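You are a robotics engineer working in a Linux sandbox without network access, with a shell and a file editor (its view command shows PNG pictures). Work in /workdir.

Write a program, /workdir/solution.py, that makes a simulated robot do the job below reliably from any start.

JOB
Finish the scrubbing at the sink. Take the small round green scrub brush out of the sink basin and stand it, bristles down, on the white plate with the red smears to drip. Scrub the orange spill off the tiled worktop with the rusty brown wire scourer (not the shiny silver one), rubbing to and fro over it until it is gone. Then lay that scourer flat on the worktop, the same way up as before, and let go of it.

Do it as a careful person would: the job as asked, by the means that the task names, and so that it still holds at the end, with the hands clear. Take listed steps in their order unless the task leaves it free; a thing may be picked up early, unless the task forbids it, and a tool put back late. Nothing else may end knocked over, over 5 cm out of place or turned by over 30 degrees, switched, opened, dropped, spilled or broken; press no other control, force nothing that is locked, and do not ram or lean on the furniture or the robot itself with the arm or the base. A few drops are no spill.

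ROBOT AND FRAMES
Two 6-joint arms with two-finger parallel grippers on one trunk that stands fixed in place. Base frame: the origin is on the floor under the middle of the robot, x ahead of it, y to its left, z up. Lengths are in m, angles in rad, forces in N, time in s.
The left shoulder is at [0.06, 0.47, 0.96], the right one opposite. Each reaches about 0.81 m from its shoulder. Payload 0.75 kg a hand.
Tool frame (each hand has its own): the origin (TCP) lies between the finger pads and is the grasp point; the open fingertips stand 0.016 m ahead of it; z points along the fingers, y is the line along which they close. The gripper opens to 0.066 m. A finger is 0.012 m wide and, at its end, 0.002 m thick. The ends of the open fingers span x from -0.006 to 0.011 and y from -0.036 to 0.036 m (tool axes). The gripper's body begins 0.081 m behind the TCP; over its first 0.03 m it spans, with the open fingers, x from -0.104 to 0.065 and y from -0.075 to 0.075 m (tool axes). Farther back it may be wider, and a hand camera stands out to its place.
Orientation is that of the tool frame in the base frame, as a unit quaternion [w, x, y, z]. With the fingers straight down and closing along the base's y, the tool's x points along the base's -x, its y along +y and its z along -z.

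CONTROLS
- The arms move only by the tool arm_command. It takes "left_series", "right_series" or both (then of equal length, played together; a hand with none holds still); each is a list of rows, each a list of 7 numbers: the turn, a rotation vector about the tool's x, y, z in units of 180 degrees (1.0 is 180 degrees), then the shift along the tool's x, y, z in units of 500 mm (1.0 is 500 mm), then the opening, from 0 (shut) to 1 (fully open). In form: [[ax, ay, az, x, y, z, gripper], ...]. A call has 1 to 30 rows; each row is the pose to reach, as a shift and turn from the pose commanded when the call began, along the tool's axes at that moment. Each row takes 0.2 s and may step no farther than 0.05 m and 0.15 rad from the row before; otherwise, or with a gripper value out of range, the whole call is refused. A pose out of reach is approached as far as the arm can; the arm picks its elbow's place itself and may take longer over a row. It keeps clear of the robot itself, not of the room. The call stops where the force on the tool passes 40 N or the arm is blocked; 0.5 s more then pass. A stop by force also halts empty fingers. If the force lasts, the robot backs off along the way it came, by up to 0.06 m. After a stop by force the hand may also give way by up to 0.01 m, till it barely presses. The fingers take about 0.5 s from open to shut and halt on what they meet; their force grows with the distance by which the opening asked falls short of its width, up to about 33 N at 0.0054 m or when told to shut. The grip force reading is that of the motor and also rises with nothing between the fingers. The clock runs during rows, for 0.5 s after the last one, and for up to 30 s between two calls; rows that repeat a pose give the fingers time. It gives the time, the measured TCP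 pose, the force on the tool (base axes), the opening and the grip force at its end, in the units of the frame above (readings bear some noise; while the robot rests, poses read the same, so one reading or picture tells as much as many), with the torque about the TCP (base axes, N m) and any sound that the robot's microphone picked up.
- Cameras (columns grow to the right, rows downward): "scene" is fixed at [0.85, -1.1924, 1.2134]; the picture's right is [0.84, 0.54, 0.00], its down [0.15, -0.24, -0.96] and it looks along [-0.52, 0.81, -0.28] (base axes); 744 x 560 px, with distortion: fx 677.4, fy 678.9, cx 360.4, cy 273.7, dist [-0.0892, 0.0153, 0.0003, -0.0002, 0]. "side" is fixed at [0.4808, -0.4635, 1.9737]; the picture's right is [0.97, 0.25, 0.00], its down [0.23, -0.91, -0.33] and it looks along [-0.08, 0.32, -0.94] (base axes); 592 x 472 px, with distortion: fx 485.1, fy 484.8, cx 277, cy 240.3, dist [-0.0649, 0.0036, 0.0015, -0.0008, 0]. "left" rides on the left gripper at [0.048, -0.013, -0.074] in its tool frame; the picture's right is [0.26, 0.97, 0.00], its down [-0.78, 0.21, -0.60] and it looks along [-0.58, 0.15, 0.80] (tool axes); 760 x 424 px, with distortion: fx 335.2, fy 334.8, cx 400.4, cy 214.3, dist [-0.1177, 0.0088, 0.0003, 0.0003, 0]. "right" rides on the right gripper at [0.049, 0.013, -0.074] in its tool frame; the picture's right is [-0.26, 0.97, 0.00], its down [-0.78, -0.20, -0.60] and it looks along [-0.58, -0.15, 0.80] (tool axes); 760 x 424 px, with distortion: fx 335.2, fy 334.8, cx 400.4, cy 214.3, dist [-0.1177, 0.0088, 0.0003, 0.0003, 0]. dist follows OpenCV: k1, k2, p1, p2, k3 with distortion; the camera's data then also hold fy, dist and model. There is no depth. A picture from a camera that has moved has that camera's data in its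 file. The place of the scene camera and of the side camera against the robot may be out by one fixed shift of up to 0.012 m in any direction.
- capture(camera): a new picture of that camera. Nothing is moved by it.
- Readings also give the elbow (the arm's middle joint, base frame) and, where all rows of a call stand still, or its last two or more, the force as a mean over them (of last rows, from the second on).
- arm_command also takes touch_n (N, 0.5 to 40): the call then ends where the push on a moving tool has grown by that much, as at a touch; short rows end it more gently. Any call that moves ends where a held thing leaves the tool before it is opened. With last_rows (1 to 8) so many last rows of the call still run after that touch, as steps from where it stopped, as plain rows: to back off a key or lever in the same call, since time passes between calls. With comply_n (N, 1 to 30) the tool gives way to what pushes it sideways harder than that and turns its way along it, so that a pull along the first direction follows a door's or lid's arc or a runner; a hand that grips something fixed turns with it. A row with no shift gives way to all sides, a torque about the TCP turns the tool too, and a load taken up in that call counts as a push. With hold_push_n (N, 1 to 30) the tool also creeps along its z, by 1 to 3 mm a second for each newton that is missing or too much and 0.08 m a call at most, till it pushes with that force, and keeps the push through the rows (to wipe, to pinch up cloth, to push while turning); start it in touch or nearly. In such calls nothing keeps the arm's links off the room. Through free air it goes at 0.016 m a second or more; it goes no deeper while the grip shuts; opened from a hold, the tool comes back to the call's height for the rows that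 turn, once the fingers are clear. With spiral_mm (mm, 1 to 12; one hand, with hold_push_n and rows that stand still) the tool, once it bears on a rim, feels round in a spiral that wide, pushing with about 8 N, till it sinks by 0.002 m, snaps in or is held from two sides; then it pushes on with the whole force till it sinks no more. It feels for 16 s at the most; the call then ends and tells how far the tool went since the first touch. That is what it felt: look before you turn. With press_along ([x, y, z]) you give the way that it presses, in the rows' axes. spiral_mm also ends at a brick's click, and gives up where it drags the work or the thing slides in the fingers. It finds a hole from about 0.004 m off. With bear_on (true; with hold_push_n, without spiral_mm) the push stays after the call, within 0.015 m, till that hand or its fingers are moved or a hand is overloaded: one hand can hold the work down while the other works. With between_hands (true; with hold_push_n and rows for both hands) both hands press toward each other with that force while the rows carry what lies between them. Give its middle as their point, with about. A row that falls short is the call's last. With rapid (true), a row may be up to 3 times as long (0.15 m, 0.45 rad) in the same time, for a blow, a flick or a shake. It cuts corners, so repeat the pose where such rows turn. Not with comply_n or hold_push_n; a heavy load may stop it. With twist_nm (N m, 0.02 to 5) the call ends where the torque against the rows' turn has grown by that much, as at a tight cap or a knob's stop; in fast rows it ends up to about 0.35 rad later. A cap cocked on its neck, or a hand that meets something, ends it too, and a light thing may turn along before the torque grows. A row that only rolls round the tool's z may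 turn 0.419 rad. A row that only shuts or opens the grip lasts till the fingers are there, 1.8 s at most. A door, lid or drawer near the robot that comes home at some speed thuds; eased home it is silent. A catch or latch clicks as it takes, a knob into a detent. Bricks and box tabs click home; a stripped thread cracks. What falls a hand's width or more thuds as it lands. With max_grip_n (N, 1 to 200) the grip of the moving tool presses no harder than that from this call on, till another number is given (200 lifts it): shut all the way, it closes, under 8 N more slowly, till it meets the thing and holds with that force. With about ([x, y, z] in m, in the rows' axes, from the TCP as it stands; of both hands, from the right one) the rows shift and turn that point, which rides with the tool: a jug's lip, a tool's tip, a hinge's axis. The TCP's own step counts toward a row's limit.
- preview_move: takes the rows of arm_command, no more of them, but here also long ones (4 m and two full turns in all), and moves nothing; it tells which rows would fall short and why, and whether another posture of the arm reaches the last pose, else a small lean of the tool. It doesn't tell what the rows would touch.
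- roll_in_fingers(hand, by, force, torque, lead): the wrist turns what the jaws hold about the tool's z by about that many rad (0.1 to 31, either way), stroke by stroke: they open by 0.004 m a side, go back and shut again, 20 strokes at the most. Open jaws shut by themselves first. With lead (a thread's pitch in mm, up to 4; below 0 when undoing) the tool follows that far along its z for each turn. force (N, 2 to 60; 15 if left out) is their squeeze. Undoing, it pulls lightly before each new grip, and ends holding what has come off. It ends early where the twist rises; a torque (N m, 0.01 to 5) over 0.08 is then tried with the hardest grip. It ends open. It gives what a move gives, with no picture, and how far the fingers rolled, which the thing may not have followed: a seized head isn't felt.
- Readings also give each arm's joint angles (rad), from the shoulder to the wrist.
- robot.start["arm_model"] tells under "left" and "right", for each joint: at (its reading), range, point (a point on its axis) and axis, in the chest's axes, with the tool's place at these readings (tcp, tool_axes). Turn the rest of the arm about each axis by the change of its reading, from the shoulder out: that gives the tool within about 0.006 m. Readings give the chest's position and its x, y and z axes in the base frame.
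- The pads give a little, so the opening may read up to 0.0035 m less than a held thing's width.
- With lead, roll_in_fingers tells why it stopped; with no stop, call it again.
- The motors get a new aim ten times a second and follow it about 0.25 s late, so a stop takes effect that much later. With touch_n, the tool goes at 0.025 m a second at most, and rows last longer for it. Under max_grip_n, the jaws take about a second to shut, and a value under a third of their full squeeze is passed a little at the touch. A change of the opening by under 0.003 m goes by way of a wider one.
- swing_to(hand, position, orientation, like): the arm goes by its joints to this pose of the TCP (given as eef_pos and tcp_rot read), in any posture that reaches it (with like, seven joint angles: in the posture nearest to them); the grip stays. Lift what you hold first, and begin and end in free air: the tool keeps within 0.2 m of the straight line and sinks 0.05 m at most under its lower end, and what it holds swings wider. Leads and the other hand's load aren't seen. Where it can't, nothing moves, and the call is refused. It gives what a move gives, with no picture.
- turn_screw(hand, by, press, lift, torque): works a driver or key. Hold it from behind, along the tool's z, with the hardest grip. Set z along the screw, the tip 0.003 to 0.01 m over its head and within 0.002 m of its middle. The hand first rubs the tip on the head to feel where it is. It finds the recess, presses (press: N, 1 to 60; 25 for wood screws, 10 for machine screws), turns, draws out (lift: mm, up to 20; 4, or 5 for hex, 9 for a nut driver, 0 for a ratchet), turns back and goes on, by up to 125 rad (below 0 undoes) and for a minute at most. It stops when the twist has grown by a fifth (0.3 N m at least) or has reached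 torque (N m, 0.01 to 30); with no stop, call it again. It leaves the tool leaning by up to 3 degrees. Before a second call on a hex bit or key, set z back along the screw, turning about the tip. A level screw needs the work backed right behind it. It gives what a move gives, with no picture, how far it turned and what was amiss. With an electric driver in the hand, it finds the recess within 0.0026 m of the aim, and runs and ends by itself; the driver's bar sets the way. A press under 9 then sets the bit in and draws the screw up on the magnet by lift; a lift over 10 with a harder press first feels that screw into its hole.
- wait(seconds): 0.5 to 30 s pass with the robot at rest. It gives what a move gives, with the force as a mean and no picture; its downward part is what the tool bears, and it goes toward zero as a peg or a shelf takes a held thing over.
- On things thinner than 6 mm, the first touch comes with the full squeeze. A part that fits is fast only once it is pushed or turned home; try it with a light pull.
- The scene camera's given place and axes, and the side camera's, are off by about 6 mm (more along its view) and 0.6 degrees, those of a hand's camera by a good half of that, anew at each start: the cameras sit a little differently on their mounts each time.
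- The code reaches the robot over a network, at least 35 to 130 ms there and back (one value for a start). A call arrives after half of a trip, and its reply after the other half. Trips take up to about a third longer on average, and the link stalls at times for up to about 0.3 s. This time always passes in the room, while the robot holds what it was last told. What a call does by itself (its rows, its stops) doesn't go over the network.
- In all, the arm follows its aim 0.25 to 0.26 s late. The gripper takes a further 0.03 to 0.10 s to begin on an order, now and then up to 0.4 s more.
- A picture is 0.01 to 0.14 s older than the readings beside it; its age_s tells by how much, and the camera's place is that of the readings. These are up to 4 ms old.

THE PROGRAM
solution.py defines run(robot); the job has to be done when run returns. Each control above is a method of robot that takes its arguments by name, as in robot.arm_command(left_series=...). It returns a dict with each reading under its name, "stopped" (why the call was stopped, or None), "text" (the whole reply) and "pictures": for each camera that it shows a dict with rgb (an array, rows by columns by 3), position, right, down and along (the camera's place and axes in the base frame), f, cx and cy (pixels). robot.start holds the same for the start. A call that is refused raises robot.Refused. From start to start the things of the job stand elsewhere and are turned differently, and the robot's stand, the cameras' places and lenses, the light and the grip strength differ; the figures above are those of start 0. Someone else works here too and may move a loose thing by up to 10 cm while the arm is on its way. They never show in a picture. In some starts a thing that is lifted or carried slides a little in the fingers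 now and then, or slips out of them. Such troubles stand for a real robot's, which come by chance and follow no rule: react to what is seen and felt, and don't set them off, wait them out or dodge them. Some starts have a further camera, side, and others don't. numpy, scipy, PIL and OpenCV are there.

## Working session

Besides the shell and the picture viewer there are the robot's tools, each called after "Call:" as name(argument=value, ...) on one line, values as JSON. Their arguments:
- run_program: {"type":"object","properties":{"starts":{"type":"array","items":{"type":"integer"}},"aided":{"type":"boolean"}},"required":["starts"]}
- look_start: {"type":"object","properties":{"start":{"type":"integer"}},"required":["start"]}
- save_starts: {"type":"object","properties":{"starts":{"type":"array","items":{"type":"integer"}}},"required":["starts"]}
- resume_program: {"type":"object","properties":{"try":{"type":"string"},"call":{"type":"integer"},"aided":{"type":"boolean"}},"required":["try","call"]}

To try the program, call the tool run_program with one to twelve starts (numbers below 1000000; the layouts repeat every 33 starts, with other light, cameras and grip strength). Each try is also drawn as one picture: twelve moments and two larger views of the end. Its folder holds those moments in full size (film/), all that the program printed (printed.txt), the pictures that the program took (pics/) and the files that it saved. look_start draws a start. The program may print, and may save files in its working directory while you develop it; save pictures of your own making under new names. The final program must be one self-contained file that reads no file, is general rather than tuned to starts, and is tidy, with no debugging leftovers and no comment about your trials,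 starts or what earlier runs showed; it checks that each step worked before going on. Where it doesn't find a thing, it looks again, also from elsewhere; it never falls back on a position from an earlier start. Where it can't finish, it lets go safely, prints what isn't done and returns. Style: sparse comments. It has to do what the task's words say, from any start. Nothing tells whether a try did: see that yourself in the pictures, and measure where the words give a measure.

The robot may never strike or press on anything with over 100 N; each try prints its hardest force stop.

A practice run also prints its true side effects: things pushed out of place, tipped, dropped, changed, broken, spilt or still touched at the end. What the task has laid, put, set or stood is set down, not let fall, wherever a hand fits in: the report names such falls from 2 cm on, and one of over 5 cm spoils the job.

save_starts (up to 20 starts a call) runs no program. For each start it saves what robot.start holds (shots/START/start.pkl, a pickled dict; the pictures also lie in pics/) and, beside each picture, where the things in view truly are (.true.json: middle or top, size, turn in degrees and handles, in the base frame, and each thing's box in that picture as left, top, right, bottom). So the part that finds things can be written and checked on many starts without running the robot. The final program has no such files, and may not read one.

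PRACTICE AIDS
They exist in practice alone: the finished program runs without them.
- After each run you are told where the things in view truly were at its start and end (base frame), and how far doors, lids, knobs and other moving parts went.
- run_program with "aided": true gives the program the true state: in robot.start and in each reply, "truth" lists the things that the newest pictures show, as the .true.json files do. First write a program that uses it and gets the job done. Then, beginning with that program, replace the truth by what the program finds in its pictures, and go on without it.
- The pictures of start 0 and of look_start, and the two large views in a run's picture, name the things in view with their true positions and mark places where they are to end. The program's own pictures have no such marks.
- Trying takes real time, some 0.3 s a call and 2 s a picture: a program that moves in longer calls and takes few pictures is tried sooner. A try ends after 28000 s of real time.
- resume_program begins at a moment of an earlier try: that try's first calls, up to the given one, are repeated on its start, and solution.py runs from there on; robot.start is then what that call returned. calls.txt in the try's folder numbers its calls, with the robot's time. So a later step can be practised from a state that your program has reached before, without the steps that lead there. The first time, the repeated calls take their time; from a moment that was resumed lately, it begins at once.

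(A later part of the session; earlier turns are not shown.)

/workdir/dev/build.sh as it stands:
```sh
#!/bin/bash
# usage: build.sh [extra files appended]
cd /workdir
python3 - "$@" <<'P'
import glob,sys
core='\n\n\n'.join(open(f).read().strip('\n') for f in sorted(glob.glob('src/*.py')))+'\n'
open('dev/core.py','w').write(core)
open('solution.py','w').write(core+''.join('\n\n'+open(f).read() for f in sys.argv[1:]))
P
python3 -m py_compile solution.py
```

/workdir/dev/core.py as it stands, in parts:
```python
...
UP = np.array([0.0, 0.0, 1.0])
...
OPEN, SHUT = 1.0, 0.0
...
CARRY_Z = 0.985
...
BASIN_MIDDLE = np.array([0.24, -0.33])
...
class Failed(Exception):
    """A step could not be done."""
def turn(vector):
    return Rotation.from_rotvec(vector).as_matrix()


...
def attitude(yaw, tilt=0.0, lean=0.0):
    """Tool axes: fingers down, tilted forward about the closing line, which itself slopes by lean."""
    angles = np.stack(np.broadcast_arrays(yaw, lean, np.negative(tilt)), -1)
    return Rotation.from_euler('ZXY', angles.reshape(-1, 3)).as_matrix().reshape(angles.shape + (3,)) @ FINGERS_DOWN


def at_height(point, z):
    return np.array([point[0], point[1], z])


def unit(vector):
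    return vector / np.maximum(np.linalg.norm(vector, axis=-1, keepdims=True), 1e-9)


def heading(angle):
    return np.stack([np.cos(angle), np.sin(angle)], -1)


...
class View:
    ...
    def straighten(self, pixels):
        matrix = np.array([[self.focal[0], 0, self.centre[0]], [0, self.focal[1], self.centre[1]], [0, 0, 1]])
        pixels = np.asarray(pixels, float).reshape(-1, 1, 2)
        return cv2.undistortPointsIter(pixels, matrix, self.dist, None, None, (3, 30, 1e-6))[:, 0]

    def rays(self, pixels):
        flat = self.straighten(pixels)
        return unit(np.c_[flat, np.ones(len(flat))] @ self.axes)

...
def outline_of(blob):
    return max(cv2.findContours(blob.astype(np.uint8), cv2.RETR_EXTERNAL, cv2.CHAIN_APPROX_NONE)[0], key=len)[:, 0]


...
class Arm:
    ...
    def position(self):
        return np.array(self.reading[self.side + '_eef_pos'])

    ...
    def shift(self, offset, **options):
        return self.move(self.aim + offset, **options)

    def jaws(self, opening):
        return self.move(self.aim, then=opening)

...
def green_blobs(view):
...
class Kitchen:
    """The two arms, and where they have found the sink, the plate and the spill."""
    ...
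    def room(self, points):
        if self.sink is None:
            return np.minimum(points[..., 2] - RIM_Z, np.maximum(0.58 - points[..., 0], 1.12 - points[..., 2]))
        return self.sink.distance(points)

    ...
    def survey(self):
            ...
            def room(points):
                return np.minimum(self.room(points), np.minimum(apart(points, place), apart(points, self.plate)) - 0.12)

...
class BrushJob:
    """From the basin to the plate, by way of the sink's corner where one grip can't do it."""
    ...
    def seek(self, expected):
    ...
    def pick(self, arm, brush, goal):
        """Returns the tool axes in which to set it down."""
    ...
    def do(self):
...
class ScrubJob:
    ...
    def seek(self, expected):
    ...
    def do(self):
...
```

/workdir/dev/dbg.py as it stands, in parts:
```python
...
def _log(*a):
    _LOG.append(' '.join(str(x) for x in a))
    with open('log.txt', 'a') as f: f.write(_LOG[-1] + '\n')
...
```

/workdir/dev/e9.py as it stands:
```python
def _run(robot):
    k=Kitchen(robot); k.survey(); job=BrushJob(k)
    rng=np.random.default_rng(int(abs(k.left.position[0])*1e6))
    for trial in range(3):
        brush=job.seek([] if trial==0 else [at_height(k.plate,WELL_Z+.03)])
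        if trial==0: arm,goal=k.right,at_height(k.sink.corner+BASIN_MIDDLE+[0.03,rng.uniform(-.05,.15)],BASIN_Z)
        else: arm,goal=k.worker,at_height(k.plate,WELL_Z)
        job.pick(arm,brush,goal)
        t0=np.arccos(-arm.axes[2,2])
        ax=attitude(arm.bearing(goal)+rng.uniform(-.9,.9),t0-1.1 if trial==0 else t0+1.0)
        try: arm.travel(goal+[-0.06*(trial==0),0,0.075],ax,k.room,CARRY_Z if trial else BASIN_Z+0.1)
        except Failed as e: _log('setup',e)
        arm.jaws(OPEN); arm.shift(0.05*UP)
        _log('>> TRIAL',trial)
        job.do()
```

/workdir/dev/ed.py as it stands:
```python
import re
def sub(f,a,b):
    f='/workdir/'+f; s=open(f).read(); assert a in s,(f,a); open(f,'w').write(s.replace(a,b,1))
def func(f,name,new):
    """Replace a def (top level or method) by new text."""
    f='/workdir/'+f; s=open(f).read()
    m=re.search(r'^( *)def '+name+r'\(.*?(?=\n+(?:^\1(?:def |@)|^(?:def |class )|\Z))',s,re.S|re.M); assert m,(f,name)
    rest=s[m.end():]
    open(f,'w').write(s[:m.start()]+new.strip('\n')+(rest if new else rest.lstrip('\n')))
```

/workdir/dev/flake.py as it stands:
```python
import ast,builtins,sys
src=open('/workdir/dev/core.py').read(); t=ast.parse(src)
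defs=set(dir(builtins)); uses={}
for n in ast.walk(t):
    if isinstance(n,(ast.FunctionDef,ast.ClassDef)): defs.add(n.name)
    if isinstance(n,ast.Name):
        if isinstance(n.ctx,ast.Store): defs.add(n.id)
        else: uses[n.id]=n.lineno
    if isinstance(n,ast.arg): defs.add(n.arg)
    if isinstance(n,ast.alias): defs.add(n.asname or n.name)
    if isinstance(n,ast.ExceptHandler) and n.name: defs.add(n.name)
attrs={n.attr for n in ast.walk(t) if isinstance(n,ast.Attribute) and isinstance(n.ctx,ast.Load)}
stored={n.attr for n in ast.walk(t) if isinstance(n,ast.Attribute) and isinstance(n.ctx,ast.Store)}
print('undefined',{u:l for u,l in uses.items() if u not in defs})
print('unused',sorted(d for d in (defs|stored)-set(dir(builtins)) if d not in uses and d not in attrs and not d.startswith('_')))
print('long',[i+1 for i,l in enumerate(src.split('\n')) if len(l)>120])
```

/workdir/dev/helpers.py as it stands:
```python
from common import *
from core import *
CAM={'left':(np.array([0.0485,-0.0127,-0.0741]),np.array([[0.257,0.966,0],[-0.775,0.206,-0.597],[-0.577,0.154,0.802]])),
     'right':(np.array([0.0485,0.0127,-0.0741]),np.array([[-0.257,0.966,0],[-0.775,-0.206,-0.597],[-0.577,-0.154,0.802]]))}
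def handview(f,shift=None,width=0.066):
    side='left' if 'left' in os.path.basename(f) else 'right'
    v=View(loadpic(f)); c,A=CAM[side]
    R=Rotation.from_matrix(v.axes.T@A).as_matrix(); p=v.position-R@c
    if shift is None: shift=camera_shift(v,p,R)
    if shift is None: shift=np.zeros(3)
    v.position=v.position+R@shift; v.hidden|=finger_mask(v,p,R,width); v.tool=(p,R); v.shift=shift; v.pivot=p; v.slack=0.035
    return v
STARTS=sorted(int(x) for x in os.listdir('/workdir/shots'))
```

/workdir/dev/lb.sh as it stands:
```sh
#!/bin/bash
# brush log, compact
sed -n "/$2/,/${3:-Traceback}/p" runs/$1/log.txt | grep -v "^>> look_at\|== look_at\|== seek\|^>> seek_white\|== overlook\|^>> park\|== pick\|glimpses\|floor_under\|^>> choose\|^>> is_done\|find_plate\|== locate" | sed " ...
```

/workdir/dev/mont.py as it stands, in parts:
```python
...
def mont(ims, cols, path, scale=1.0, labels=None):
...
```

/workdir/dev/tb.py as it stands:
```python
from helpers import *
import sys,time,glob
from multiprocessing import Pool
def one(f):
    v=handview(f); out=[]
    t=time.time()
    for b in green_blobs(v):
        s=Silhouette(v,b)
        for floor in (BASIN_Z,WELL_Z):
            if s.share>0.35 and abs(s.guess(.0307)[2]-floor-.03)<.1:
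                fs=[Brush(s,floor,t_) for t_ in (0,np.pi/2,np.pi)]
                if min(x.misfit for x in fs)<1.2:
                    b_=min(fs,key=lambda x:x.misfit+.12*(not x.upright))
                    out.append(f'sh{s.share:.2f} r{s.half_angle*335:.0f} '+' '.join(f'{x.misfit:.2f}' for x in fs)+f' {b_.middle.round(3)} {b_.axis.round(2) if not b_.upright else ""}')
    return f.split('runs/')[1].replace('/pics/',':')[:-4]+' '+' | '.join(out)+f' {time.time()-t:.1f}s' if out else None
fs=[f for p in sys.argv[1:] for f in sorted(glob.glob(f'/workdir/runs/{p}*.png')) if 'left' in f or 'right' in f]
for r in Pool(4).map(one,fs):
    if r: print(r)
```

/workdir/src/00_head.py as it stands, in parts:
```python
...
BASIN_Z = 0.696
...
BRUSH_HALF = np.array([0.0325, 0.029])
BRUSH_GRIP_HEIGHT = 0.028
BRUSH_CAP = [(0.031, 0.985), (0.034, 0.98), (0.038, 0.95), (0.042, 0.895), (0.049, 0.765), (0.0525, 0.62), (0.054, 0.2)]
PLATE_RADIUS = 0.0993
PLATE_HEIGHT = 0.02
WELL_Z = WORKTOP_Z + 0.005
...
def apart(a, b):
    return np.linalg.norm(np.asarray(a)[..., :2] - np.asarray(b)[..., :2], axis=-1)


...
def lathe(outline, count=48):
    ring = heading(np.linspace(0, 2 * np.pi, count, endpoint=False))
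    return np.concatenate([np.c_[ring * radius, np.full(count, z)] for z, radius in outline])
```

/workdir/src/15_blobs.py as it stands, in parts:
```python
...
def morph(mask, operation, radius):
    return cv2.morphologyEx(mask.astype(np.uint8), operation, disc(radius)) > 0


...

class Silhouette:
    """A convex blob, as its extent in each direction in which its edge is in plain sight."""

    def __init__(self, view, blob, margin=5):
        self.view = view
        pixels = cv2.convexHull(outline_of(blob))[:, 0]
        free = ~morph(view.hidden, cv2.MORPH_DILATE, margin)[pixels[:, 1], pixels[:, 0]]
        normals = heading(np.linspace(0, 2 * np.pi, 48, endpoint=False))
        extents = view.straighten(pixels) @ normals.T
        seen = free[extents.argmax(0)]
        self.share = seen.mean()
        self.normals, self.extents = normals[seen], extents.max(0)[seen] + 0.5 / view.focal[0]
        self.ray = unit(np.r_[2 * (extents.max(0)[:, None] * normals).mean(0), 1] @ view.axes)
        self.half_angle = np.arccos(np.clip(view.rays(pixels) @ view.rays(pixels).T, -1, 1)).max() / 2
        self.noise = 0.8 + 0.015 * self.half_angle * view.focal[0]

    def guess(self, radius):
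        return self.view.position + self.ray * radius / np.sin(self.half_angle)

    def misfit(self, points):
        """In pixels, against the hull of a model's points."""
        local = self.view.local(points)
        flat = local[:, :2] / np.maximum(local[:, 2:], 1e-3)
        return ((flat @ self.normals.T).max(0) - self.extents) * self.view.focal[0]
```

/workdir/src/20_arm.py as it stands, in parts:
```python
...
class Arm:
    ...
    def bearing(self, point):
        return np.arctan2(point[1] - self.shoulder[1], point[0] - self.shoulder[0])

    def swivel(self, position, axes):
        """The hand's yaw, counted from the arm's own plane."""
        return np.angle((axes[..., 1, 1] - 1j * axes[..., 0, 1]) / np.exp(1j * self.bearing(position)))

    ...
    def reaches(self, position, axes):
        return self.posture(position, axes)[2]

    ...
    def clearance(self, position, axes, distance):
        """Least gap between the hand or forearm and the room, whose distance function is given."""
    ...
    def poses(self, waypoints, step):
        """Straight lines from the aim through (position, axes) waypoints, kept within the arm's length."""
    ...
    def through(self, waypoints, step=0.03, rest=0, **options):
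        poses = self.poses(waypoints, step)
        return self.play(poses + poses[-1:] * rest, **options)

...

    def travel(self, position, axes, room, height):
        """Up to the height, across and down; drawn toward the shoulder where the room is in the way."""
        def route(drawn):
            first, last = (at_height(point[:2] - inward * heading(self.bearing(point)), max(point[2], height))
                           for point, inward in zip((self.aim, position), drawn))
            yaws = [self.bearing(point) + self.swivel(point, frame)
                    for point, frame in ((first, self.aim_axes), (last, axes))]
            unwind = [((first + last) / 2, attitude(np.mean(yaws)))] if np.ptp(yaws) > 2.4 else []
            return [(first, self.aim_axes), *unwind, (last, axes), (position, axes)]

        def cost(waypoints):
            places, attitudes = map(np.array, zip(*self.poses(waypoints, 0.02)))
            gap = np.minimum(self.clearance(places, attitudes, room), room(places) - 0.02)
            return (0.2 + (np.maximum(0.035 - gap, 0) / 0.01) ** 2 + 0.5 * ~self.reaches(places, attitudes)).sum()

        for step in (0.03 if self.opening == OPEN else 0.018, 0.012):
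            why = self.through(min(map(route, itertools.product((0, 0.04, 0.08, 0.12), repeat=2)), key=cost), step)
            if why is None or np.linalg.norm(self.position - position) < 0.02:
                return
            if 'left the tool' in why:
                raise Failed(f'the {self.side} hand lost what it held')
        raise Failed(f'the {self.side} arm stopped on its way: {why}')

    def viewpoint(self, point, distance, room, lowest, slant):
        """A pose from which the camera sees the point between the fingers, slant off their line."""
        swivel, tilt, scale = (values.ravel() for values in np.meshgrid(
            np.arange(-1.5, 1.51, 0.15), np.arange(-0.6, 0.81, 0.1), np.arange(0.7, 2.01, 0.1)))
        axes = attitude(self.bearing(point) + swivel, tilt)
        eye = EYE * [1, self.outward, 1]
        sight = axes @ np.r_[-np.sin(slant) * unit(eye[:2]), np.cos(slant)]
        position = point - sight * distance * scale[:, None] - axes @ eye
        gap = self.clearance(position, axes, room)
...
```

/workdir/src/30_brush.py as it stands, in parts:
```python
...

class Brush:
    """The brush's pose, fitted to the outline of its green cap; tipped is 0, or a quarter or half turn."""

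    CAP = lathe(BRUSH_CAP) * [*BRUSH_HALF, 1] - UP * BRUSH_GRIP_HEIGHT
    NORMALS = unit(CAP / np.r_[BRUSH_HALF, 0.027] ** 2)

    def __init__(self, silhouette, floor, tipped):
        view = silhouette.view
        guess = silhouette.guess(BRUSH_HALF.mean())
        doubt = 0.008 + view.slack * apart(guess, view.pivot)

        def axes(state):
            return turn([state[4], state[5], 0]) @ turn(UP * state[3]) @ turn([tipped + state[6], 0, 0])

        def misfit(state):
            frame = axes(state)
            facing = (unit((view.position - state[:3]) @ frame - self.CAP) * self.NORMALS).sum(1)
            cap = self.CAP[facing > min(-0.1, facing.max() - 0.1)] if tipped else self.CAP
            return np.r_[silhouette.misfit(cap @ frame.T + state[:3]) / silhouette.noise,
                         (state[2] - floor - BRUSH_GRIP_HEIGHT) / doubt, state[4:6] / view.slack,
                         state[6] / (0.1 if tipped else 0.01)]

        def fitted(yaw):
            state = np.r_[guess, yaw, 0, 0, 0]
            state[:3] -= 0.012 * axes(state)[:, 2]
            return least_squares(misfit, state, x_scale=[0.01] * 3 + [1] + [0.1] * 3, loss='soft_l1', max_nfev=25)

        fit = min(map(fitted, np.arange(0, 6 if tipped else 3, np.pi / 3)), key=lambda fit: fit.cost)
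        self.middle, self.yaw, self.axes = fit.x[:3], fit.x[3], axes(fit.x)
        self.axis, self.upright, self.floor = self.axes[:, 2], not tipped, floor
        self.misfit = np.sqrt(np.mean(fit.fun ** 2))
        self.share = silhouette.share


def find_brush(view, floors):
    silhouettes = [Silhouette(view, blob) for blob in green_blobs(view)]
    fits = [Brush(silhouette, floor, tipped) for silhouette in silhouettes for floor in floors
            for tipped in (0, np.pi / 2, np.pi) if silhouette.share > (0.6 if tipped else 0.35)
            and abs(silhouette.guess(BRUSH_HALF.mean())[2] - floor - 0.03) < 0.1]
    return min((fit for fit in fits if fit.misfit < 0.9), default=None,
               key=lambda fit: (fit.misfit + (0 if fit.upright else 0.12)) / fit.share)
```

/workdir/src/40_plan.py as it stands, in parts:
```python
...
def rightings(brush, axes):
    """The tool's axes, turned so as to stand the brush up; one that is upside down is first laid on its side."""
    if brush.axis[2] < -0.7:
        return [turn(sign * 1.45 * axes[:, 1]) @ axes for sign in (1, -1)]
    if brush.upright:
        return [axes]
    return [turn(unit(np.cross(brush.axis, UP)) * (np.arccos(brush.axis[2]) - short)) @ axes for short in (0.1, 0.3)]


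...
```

```bash
cd /workdir; for s in 32 8; do echo == $s; dev/lb.sh 030_start$s '>> TRIAL' | head -8; done; echo == 2; dev/lb.sh 030_start2 '>> TRIAL' | grep -A3 "TRIAL"; echo == 15;  dev/lb.sh 030_start15 '>> TRIAL' | head -32
```

```text
== 32

>> TRIAL 0
>> do
>> seek () | side B[.555 -.48 .725] -118.0 119) | scene B[.555 -.48 .725] -118.0 119) 
r n16 [.4895 -.4492 .993] <y-1 t-5 l-0> Fz 4.3 w .066 .0 | right B[.555 -.48 .725] -118.0 119) fb None | right B[.555 -.48 .725] -118.0 119) fb None
r n4 [.5637 -.3959 1.0009] <y5 t5 l-0> Fz -6.7 w .066 .0 | right B[.555 -.48 .725] -118.0 119) fb None
r n11 [.4676 -.6344 .9938] <y-26 t-5 l0> Fz -7.1 w .066 .1 | right B[.555 -.48 .725] -118.0 119) fb None
r n5 [.5704 -.662 1.0022] <y-2 t6 l0> Fz -9.6 w .066 .1 | right B[.555 -.48 .725] -118.0 119) fb None
== 8

>> TRIAL 0
>> do
>> seek () | side B[.561 -.357 .723] -109.0 117) | scene B[.561 -.358 .723] -110.0 116) 
r n18 [.5018 -.4051 .889] <y-9 t-43 l-1> Fz -2.3 w .066 .0 out of reach
r n18 [.4836 -.4081 .9422] <y-9 t-41 l-0> Fz -.3 w .066 .1 out of reach
!! look_at the right arm stopped on its way: out of reach
r n12 [.4672 -.2224 1.0149] <y27 t-10 l-1> Fz -9.7 w .066 .1 | right B[.558 -.366 .723] -110.0 116) fb None
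== 2
>> TRIAL 0
>> do
>> seek () | side B[.549 -.586 .725] -65.0 92) | scene B[.546 -.581 .724] -65.0 92) 
r n13 [.475 -.5303 .9948] <y-2 t-6 l0> Fz 4.0 w .0661 .2 | right B[.545 -.577 .724] -65.0 92) fb {[.5544 -.5789 .697] axis=[.8965 .4384 .0646] m.6314 s1} plan (7.956 <y28 t-10 l0> <y27 t59 l-1>) plan (8.605 <y28 t-20 l0>
--
>> TRIAL 1
>> do
>> seek () | side B[.554 -.085 .936] 41.0 0) 
r n5 [.4793 -.1248 1.062] <y38 t17 l0> Fz -11.4 w .0658 .1 | right B[.554 -.085 .936] 41.0 0) fb {[.5552 -.0819 .9332] m.1504 s1} plan (.06467 <y43 t25 l0> <y38 t25 l0>) plan (.01119 <y43 t20 l0> <y28 t20 l0>)
--
>> TRIAL 2
>> do
>> seek () | side B[.581 -.052 .936] 47.0 0) 
r n8 [.482 -.1101 1.0916] <y38 t19 l-0> Fz -14.6 w .0661 .0 | right B[.581 -.052 .936] 47.0 0) fb {[.5826 -.0433 .9357] m.1919 s1} plan (.335 <y49 t35 l0> <y39 t35 l0>) plan (.335 <y49 t35 l0> <y29 t35 l0>)
== 15

>> TRIAL 0
>> do
>> seek () | side B[.714 -.219 .725] -49.0 119) 
r n17 [.5069 -.3189 .9353] <y21 t-32 l0> Fz 1.6 w .066 .0 out of reach
r n19 [.5053 -.3195 .9387] <y21 t-32 l0> Fz -4.6 w .066 .1 out of reach
!! look_at the right arm stopped on its way: out of reach | scene B[.714 -.219 .725] -49.0 119) 
r n12 [.5041 -.3198 .9455] <y21 t-32 l0> Fz 2.7 w .066 .1 out of reach
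r n19 [.5026 -.3206 .9503] <y21 t-32 l0> Fz 3.5 w .066 .2 out of reach
!! look_at the right arm stopped on its way: out of reach
r n10 [.5783 -.2383 1.0334] <y32 t13 l-1> Fz -9.3 w .066 .1 | right B[.714 -.219 .725] -49.0 119) fb None
r n8 [.5157 -.4123 1.0165] <y4 t-9 l1> Fz -8.4 w .066 .1 | right B[.714 -.219 .725] -49.0 119) fb None
r n4 [.6095 -.4359 1.0201] <y11 t7 l0> Fz -9.3 w .066 .0 | right B[.714 -.219 .725] -49.0 119) fb None
l n12 [.5239 .2061 1.0685] <y-28 t11 l-0> Fz -13.1 w .066 .1 | left B[.714 -.219 .725] -49.0 119) fb None
l n6 [.3842 .1114 1.0812] <y-46 t0 l0> Fz -13.8 w .066 .1 | left B[.714 -.219 .725] -49.0 119) fb {[.7698 -.2691 .6611] axis=[-.3409 .8685 -.3598] m.7426 s1} plan (inf None None) plan (inf None None) plan (inf None None)
 == choose (left [.6043 .1797 .908])
>> pick left [.6043 .1797 .908] plan (inf None None)
!! pick the brush is out of reach
>> put left
l n6 [.3729 .1234 1.1346] <y-46 t0 l0> Fz 9.2 w .066 .1 
>> seek ([.7698 -.2691 .724])
l n12 [.3111 .4694 1.0851] <y-0 t1 l-1> Fz 8.6 w .066 .0 
r n11 [.566 -.2277 1.021] <y-2 t13 l1> Fz -9.6 w .066 .0 | right B[.714 -.219 .725] -49.0 119) fb None
r n4 [.5392 -.232 1.0158] <y23 t7 l-1> Fz 3.9 w .066 .1 | right B[.714 -.219 .725] -49.0 119) fb None | side B[.714 -.219 .725] -49.0 119) | right B[.714 -.219 .725] -49.0 119) fb None | scene B[.714 -.219 .725] -49.0 11
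r n6 [.508 -.2137 1.0101] <y56 t-4 l-2> Fz 6.4 w .066 .0 | right B[.714 -.219 .725] -49.0 119) fb None
r n5 [.5771 -.2357 1.0335] <y33 t13 l-1> Fz -10.2 w .066 .1 | right B[.714 -.219 .725] -49.0 119) fb None
r n8 [.5157 -.4132 1.0178] <y4 t-9 l1> Fz -7.2 w .066 .1 | right B[.714 -.219 .725] -49.0 119) fb None
r n4 [.6109 -.4351 1.0198] <y11 t7 l0> Fz -9.5 w .066 .1 | right B[.714 -.219 .725] -49.0 119) fb None
l n12 [.5223 .2073 1.0698] <y-28 t11 l-0> Fz -12.7 w .066 .1 | left B[.714 -.219 .725] -49.0 119) fb None
l n6 [.385 .1101 1.0832] <y-46 t0 l0> Fz -15.3 w .066 .0 | left B[.714 -.219 .725] -49.0 119) fb {[.7611 -.2602 .6666] axis=[-.3212 .8724 -.3684] m.7169 s1}
 == is_done False plan (inf None None) plan (inf None None) plan (inf None None) plan (inf None None)
 == choose (left [.6043 .1797 .908])
```

```bash
cd /workdir/dev; PYTHONPATH=. python3 - <<'P'
from ed import *
f='src/20_arm.py'
func(f,'travel','''    def travel(self, position, axes, room, height):
        """Up to the height, across and down; drawn in or straightened where the room or the reach needs it."""
        def above(point, frame):
            frames = frame, attitude(self.bearing(point) + self.swivel(point, frame), 0.1)
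            return [(at_height(point[:2] - inward * heading(self.bearing(point)), max(point[2], height)), frame)
                    for frame in frames for inward in (0, 0.04, 0.08, 0.12)]

        def route(first, last):
            yaws = [self.bearing(point) + self.swivel(point, frame) for point, frame in (first, last)]
            unwind = [((first[0] + last[0]) / 2, attitude(np.mean(yaws)))] if np.ptp(yaws) > 2.4 else []
            return [first, *unwind, last, (position, axes)]

        def cost(first, last):
            places, frames = map(np.array, zip(*self.poses(route(first, last), 0.02)))
            gap = np.minimum(self.clearance(places, frames, room), room(places) - 0.02)
            turning = np.linalg.norm(first[1] - self.aim_axes) + np.linalg.norm(last[1] - axes)
            return ((0.2 + (np.maximum(0.035 - gap, 0) / 0.01) ** 2 + 1.0 * ~self.reaches(places, frames)).sum()
                    + 2 * (turning > 0.01))

        for step in (0.03 if self.opening == OPEN else 0.018, 0.012):
            firsts, lasts = above(self.aim, self.aim_axes), above(position, axes)
            last = min(lasts, key=lambda last: cost(firsts[0], last))
            first = min(firsts, key=lambda first: cost(first, last))
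            last = min(lasts, key=lambda last: cost(first, last))
            why = self.through(route(first, last), step)
            if why is None or np.linalg.norm(self.position - position) < 0.02:
                return
            if 'left the tool' in why:
                raise Failed(f'the {self.side} hand lost what it held')
        raise Failed(f'the {self.side} arm stopped on its way: {why}')
''')
f='src/30_brush.py'
sub(f,'(0.1 if tipped else 0.01)','(0.3 if tipped else 0.01)')
sub(f,'(0, np.pi / 2, np.pi)','(0, 1.8, 2.8)')
sub(f,'; tipped is 0, or a quarter or half turn."""','; it stands, or is tipped by about that angle."""')
f='src/40_plan.py'
sub(f,'''    return [turn(unit(np.cross(brush.axis, UP)) * (np.arccos(brush.axis[2]) - short)) @ axes for short in (0.1, 0.3)]''',
'''    hinge = unit(np.cross(brush.axis, UP))
    return [turn(hinge * (np.arccos(brush.axis[2]) - short)) @ axes for short in (0.1, 0.3, 0.5)]''')
P
cd /workdir; dev/build.sh dev/dbg.py dev/e9.py; sed -i 's/(0,np.pi\/2,np.pi)/(0,1.8,2.8)/' dev/tb.py; cd dev; python3 tb.py 030_start32/pics/0[3-9] 030_start8/pics/0[3-9] 030_start15/pics/0[3-7] 030_start2/pics/0[3-6]; grep -h "pic right" ../runs/030_start2/log.txt | sed -n '6,12p' | cut -c1-70
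```

```text
030_start32:047_right sh0.65 r23 5.64 1.52 1.00 [ 0.556 -0.473  0.667] [ 0.31  0.08 -0.95] 0.6s
030_start32:057_right sh1.00 r16 5.05 0.91 2.62 [ 0.581 -0.513  0.617] [ 0.56  0.77 -0.31] 0.3s
030_start15:051_left sh1.00 r13 1.40 0.44 1.01 [ 0.771 -0.266  0.652] [-0.32  0.88 -0.35] 0.4s
030_start15:058_right sh1.00 r21 4.29 0.88 2.51 [ 0.751 -0.197  0.645] [-0.44  0.82 -0.36] 0.5s
030_start15:060_right sh1.00 r21 3.73 0.80 3.84 [ 0.754 -0.188  0.651] [-0.5   0.8  -0.33] 0.5s
030_start15:063_right sh1.00 r21 4.09 0.95 0.98 [ 0.755 -0.189  0.643] [-0.5   0.81 -0.3 ] 0.4s
030_start15:066_right sh0.75 r20 4.23 0.72 1.05 [ 0.751 -0.188  0.657] [-0.38  0.86 -0.33] 0.2s
030_start15:068_right sh1.00 r20 4.07 1.18 3.97 [ 0.765 -0.181  0.618] [-0.52  0.82 -0.22] 0.4s
030_start15:078_left sh1.00 r13 1.49 0.39 0.92 [ 0.763 -0.26   0.66 ] [-0.3   0.88 -0.37] 0.4s
030_start2:040_right sh1.00 r26 4.62 0.59 2.84 [ 0.56  -0.589  0.701] [0.88 0.46 0.09] 0.4s
030_start2:043_right sh1.00 r71 7.55 0.37 2.99 [ 0.546 -0.581  0.722] [ 0.89  0.44 -0.08] 0.4s
030_start2:047_right sh1.00 r76 7.59 0.41 0.67 [ 0.547 -0.581  0.721] [ 0.89  0.45 -0.07] 0.2s
030_start2:052_right sh1.00 r81 7.54 0.46 1.76 [ 0.549 -0.58   0.715] [0.9  0.44 0.01] 0.2s
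030_start2:069_right sh1.00 r25 0.16 0.65 1.69 [ 0.665 -0.469  0.728]  0.3s
#24 pic right ('palm scrub', [0.7, -0.432, 0.723], 153.0, 0) ('worn ru
#34 pic right ('palm scrub', [0.545, -0.577, 0.724], -65.0, 92) ('worn
#36 pic right ('palm scrub', [0.545, -0.577, 0.724], -65.0, 92) ('worn
#40 pic right ('palm scrub', [0.545, -0.577, 0.724], -65.0, 92) ('worn
#44 pic right ('palm scrub', [0.545, -0.577, 0.724], -65.0, 92) ('worn
#58 pic right ('palm scrub', [0.659, -0.461, 0.723], -41.0, 0) ('worn 
#60 pic right ('palm scrub', [0.659, -0.461, 0.723], -41.0, 0) ('worn 
```

```bash
cd /workdir/dev; cat > tb2.py <<'P'
from helpers import *
import sys,glob
ims=[];names=[]
for p in sys.argv[1:]:
  for f in sorted(glob.glob(f'/workdir/runs/{p}*.png')):
    v=handview(f)
    bl=green_blobs(v)
    if not bl: continue
    b=bl[0]; c=np.argwhere(b).mean(0); h=int(max(45,np.sqrt(b.sum())*1.5)); z=360/(2*h)
    M=np.array([[z,0,-(c[1]-h)*z],[0,z,-(c[0]-h)*z]]); im=cv2.warpAffine(v.rgb,M,(360,360),flags=cv2.INTER_CUBIC)
    for x,y in outline_of(b)[::2]: cv2.circle(im,(int(x*z+M[0,2]),int(y*z+M[1,2])),1,(255,0,0),-1)
    ims.append(im); names.append(p[-12:])
mont(ims,5,'/workdir/dev/m1.jpg',1.0,names)
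P
python3 tb2.py 030_start32/pics/047 030_start32/pics/057 030_start15/pics/058 030_start15/pics/068 030_start2/pics/040 030_start2/pics/043 030_start2/pics/052 029_start15/pics/084 030_start8/pics/04[0-9]_right; ls ../runs/030_start8/pics/*right.png ../runs/030_start32/pics/*right.png | xargs -n1 basename | tr '\n' ' '
```

```text
000_right.png 005_right.png 007_right.png 018_right.png 021_right.png 025_right.png 029_right.png 042_right.png 045_right.png 047_right.png 049_right.png 052_right.png 054_right.png 057_right.png 059_right.png 000_right.png 005_right.png 013_right.png 015_right.png 018_right.png 021_right.png 025_right.png 029_right.png 043_right.png 045_right.png 047_right.png 050_right.png 
```

View /workdir/dev/m1.jpg

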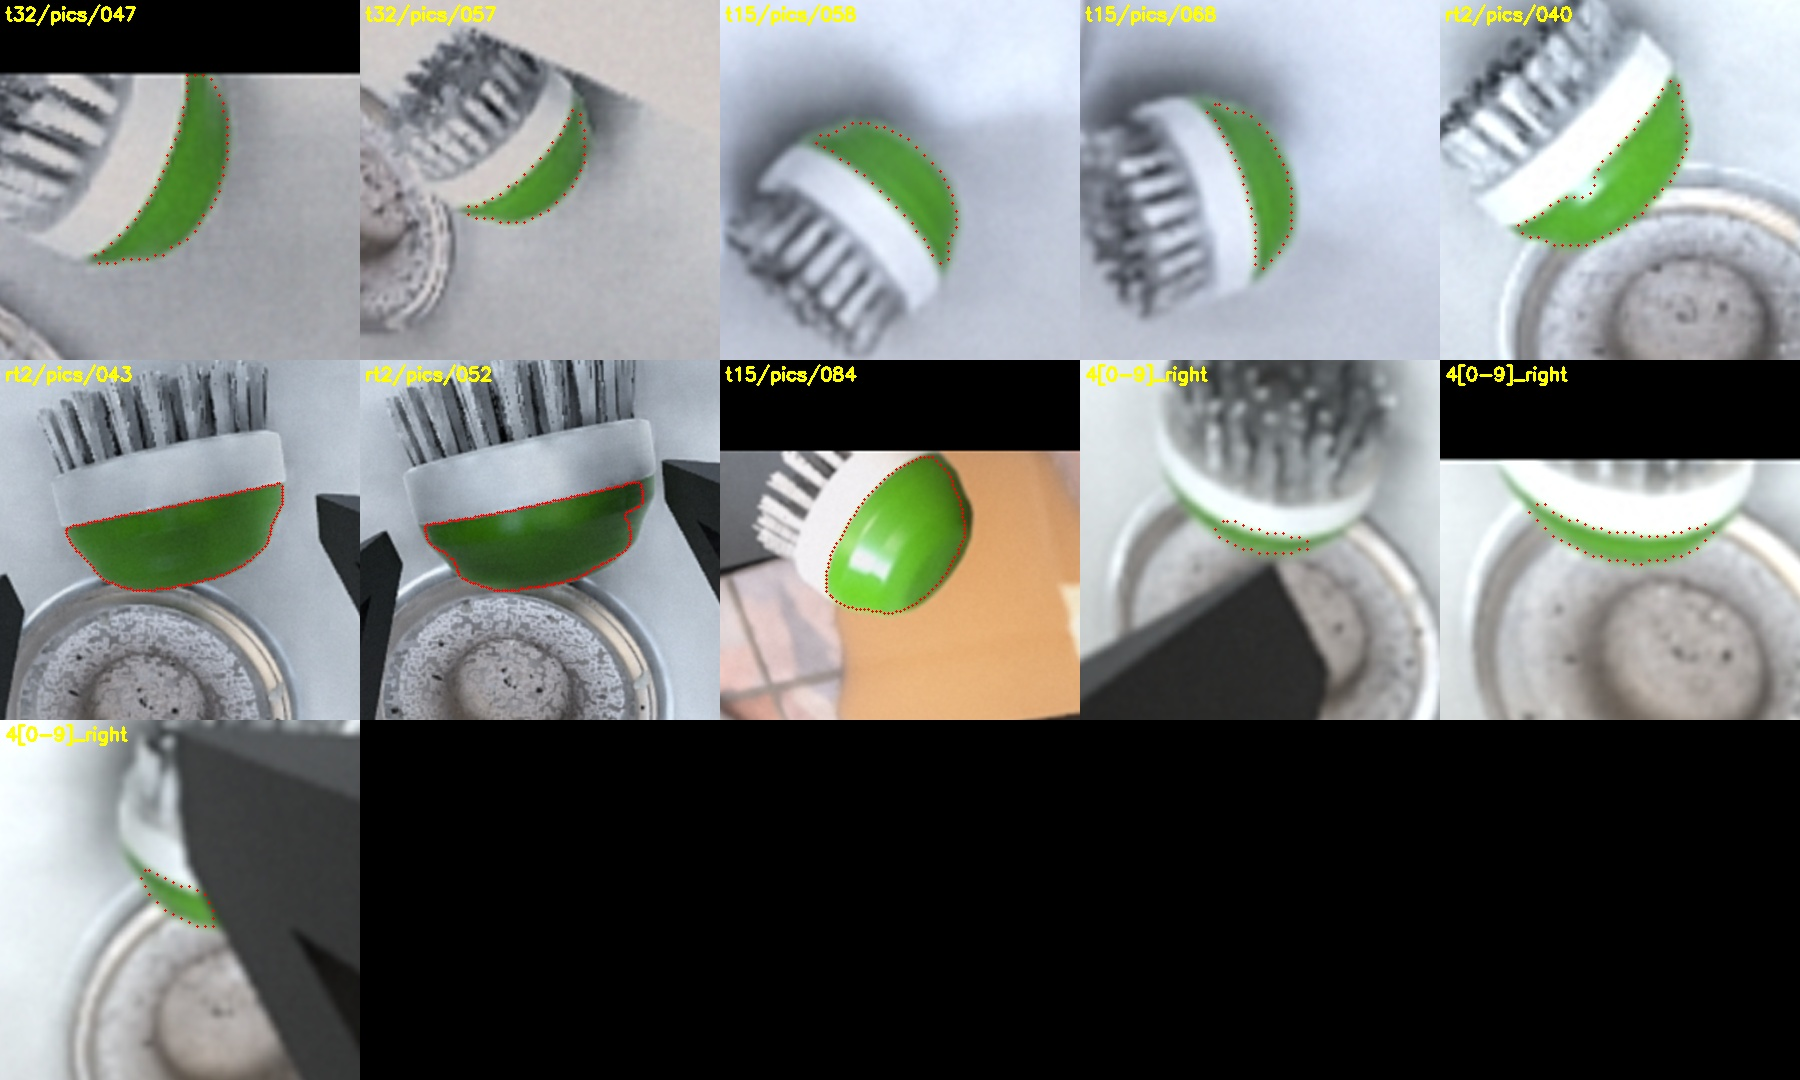

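```bash
cd /workdir/dev; PYTHONPATH=. python3 - <<'P'
from ed import *
f='src/15_blobs.py'
s=open('/workdir/'+f).read(); s=s[:s.index('class Silhouette')]+'''class Silhouette:
    """The part of a blob's edge that is in plain sight, to be compared in pixels with a model's points."""

    NORMALS = heading(np.linspace(0, 2 * np.pi, 144, endpoint=False))

    def __init__(self, view, blob):
        self.view = view
        free, edge = ~morph(view.hidden, cv2.MORPH_DILATE, 5), outline_of(blob)
        hull = cv2.convexHull(edge)[:, 0]
        extents = view.straighten(hull) @ self.NORMALS.T * view.focal[0]
        self.seen = free[hull[:, 1], hull[:, 0]][extents.argmax(0)]
        self.extents = extents.max(0) + 0.5
        self.edge = edge[free[edge[:, 1], edge[:, 0]]][::len(edge) // 48 + 1]
        self.spans = view.straighten(np.r_[self.edge, hull])[:len(self.edge)] @ self.NORMALS.T * view.focal[0]
        self.ray = unit(np.r_[2 * self.extents @ self.NORMALS / len(self.NORMALS), view.focal[0]] @ view.axes)
        self.half_angle = np.arccos(np.clip(view.rays(hull) @ view.rays(hull).T, -1, 1)).max() / 2
        self.noise = 0.8 + 0.015 * self.half_angle * view.focal[0]

    def extents_of(self, points):
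        local = self.view.local(points)
        return (local[:, :2] / np.maximum(local[:, 2:], 1e-3) @ self.NORMALS.T).max(0) * self.view.focal[0]

    def hull_misfit(self, points):
        return (self.extents_of(points) - self.extents)[self.seen][::3] / self.noise

    def beyond(self, points):
        """How far each point of the edge lies outside the model's hull."""
        return (self.spans - self.extents_of(points)).max(1) / self.noise
'''
open('/workdir/'+f,'w').write(s)
f='src/30_brush.py'
s=open('/workdir/'+f).read(); s=s[:s.index('class Brush')]+'''class Brush:
    """The brush's pose, fitted to the outline of its green cap; it stands, or is tipped by about that angle."""

    CAP, BAND = (lathe(outline) * [*BRUSH_HALF, 1] - UP * BRUSH_GRIP_HEIGHT for outline in (BRUSH_CAP, BRUSH_BAND))

    def __init__(self, silhouette, guess, floor, tipped):
        view = silhouette.view
        doubt = (0.008 + view.slack * apart(guess, view.pivot)) * (0.5 if tipped else 1)

        def axes(state):
            return turn([state[4], state[5], 0]) @ turn(UP * state[3]) @ turn([tipped + state[6], 0, 0])

        def outline(middle, frame):
            cap, band = (points @ frame.T + middle for points in (self.CAP, self.BAND))
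            if not tipped:
                return silhouette.hull_misfit(cap)
            band_in_front = (view.position - middle) @ frame[:, 2] < self.CAP[0, 2]
            edge = np.maximum(silhouette.beyond(cap), -silhouette.beyond(band) if band_in_front else -np.inf)
            return edge + 0.5 / silhouette.noise

        def misfit(state):
            return np.r_[outline(state[:3], axes(state)), (state[2] - floor - BRUSH_GRIP_HEIGHT) / doubt,
                         state[4:6] / view.slack, state[6] / (0.2 if tipped else 0.01)]

        def fitted(yaw):
            state = np.r_[guess, yaw, 0, 0, 0]
            state[:3] -= 0.012 * axes(state)[:, 2]
            return least_squares(misfit, state, x_scale=[0.01] * 3 + [1] + [0.1] * 3, loss='soft_l1', max_nfev=25)

        fit = min(map(fitted, np.arange(0, 6 if tipped else 3, np.pi / 3)), key=lambda fit: fit.cost)
        self.middle, self.yaw, self.axes = fit.x[:3], fit.x[3], axes(fit.x)
        self.axis, self.upright, self.floor = self.axes[:, 2], not tipped, floor
        self.misfit = np.sqrt(2 * fit.cost / len(fit.fun))
        self.share = silhouette.seen.mean()


def find_brush(view, floors):
    candidates = []
    for blob, floor in itertools.product(green_blobs(view), floors):
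        silhouette = Silhouette(view, blob)
        distance = (floor + 0.036 - view.position[2]) / min(silhouette.ray[2], -0.01)
        size = distance * np.sin(silhouette.half_angle) / BRUSH_HALF.mean()
        if 0.5 < size < 1.4 and distance < 0.55 and silhouette.seen.mean() > 0.35:
            candidates.append((silhouette, view.position + distance * silhouette.ray, floor))
    fits = [Brush(*candidate, 0) for candidate in candidates]
    if all(fit.misfit > 0.45 for fit in fits):
        fits += [Brush(*candidate, tipped) for candidate in candidates for tipped in (1.85, 2.8)
                 if len(candidate[0].edge) > 20]
    return min((fit for fit in fits if fit.misfit < 0.9), default=None,
               key=lambda fit: (fit.misfit + 0.1 * (1 - fit.axis[2])) / fit.share)
'''
open('/workdir/'+f,'w').write(s)
sub('src/00_head.py','PLATE_RADIUS =','BRUSH_BAND = [(0.02, 1.0), (0.0308, 1.0)]\nPLATE_RADIUS =')
P
cd /workdir; dev/build.sh dev/dbg.py dev/e9.py; cat > dev/tb.py <<'P'
from helpers import *
import sys,time,glob
from multiprocessing import Pool
def one(f):
    v=handview(f); t=time.time(); b=find_brush(v,(BASIN_Z,WELL_Z))
    n=f.split('runs/')[1].replace('/pics/',':')[:-4]
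    if b: return f'{n} s{b.share:.2f} m{b.misfit:.2f} {b.middle.round(3)} yaw {np.degrees(np.angle(np.exp(1j*b.yaw))):.0f} tilt {np.degrees(np.arccos(b.axis[2])):.0f} {time.time()-t:.1f}s'
fs=[f for p in sys.argv[1:] for f in sorted(glob.glob(f'/workdir/runs/{p}*.png')) if 'left' in f or 'right' in f]
for r in Pool(4).map(one,fs):
    if r: print(r)
P
cd dev; python3 tb.py 030_start32/pics/0[3-9] 030_start8/pics/0[3-9] 030_start15/pics/0[3-6] 030_start2/pics/0[2-6] 029_start15/pics/08
```

```text
030_start32:042_right s1.00 m0.64 [ 0.551 -0.463  0.72 ] yaw 132 tilt 120 0.8s
030_start32:045_right s1.00 m0.60 [ 0.546 -0.464  0.721] yaw 131 tilt 121 0.6s
030_start32:047_right s0.64 m0.72 [ 0.545 -0.464  0.72 ] yaw 134 tilt 122 0.7s
030_start32:057_right s1.00 m0.55 [ 0.533 -0.471  0.709] yaw 133 tilt 123 0.9s
030_start8:045_right s1.00 m0.33 [ 0.565 -0.382  0.724] yaw 74 tilt 114 0.5s
030_start15:041_right s1.00 m0.48 [ 0.72  -0.205  0.718] yaw -159 tilt 122 0.8s
030_start15:058_right s1.00 m0.60 [ 0.722 -0.204  0.704] yaw -158 tilt 121 0.7s
030_start15:060_right s1.00 m0.46 [ 0.717 -0.203  0.719] yaw -158 tilt 121 0.7s
030_start15:063_right s1.00 m0.47 [ 0.718 -0.204  0.718] yaw -158 tilt 122 0.6s
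030_start15:066_right s0.74 m0.49 [ 0.717 -0.2    0.718] yaw -160 tilt 121 0.7s
030_start15:068_right s1.00 m0.42 [ 0.72  -0.206  0.719] yaw -160 tilt 122 0.7s
030_start2:021_right s1.00 m0.20 [ 0.703 -0.429  0.725] yaw 154 tilt 2 0.1s
030_start2:025_right s1.00 m0.27 [ 0.702 -0.429  0.724] yaw 151 tilt 2 0.1s
030_start2:029_right s1.00 m0.40 [ 0.702 -0.43   0.723] yaw -30 tilt 3 0.1s
030_start2:040_right s1.00 m0.50 [ 0.549 -0.587  0.723] yaw 116 tilt 95 0.7s
030_start2:043_right s1.00 m0.33 [ 0.546 -0.581  0.723] yaw 116 tilt 93 0.8s
030_start2:047_right s1.00 m0.38 [ 0.546 -0.581  0.723] yaw 116 tilt 94 0.7s
030_start2:052_right s1.00 m0.69 [ 0.548 -0.58   0.717] yaw 117 tilt 90 0.5s
030_start2:069_right s1.00 m0.16 [ 0.665 -0.469  0.728] yaw 139 tilt 0 0.1s
029_start15:084_left s0.81 m0.53 [0.387 0.141 0.916] yaw 130 tilt 92 0.4s
```

```bash
cd /workdir; cat > dev/e9.py <<'P'
def _run(robot):
    k=Kitchen(robot); k.survey(); job=BrushJob(k)
    rng=np.random.default_rng(int(abs(k.left.position[0])*1e6))
    for trial in range(3):
        brush=job.seek([] if trial==0 else [at_height(k.plate,WELL_Z+.03)])
        if trial==0: arm,goal=k.right,at_height(k.sink.corner+BASIN_MIDDLE+[0.03,rng.uniform(-.05,.15)],BASIN_Z)
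        else: arm,goal=k.worker,at_height(k.plate,WELL_Z)
        job.pick(arm,brush,goal)
        if trial==2: goal=goal+[-0.11,0.1,0]
        t0=np.arccos(-arm.axes[2,2])
        ax=attitude(arm.bearing(goal)+rng.uniform(-.9,.9)*(1 if trial==0 else .4),t0-1.1 if trial==0 else t0+1.4)
        try: arm.travel(goal+[-0.06*(trial==0),0,0.1 if trial else 0.075],ax,k.room,CARRY_Z if trial else BASIN_Z+0.1)
        except Failed as e: _log('setup',e)
        arm.jaws(OPEN); arm.shift(0.05*UP)
        _log('>> TRIAL',trial)
        job.do()
P
dev/build.sh dev/dbg.py dev/e9.py; python3 dev/flake.py
```

```text
undefined {}
unused []
long [407, 1188, 1322, 1400]
```

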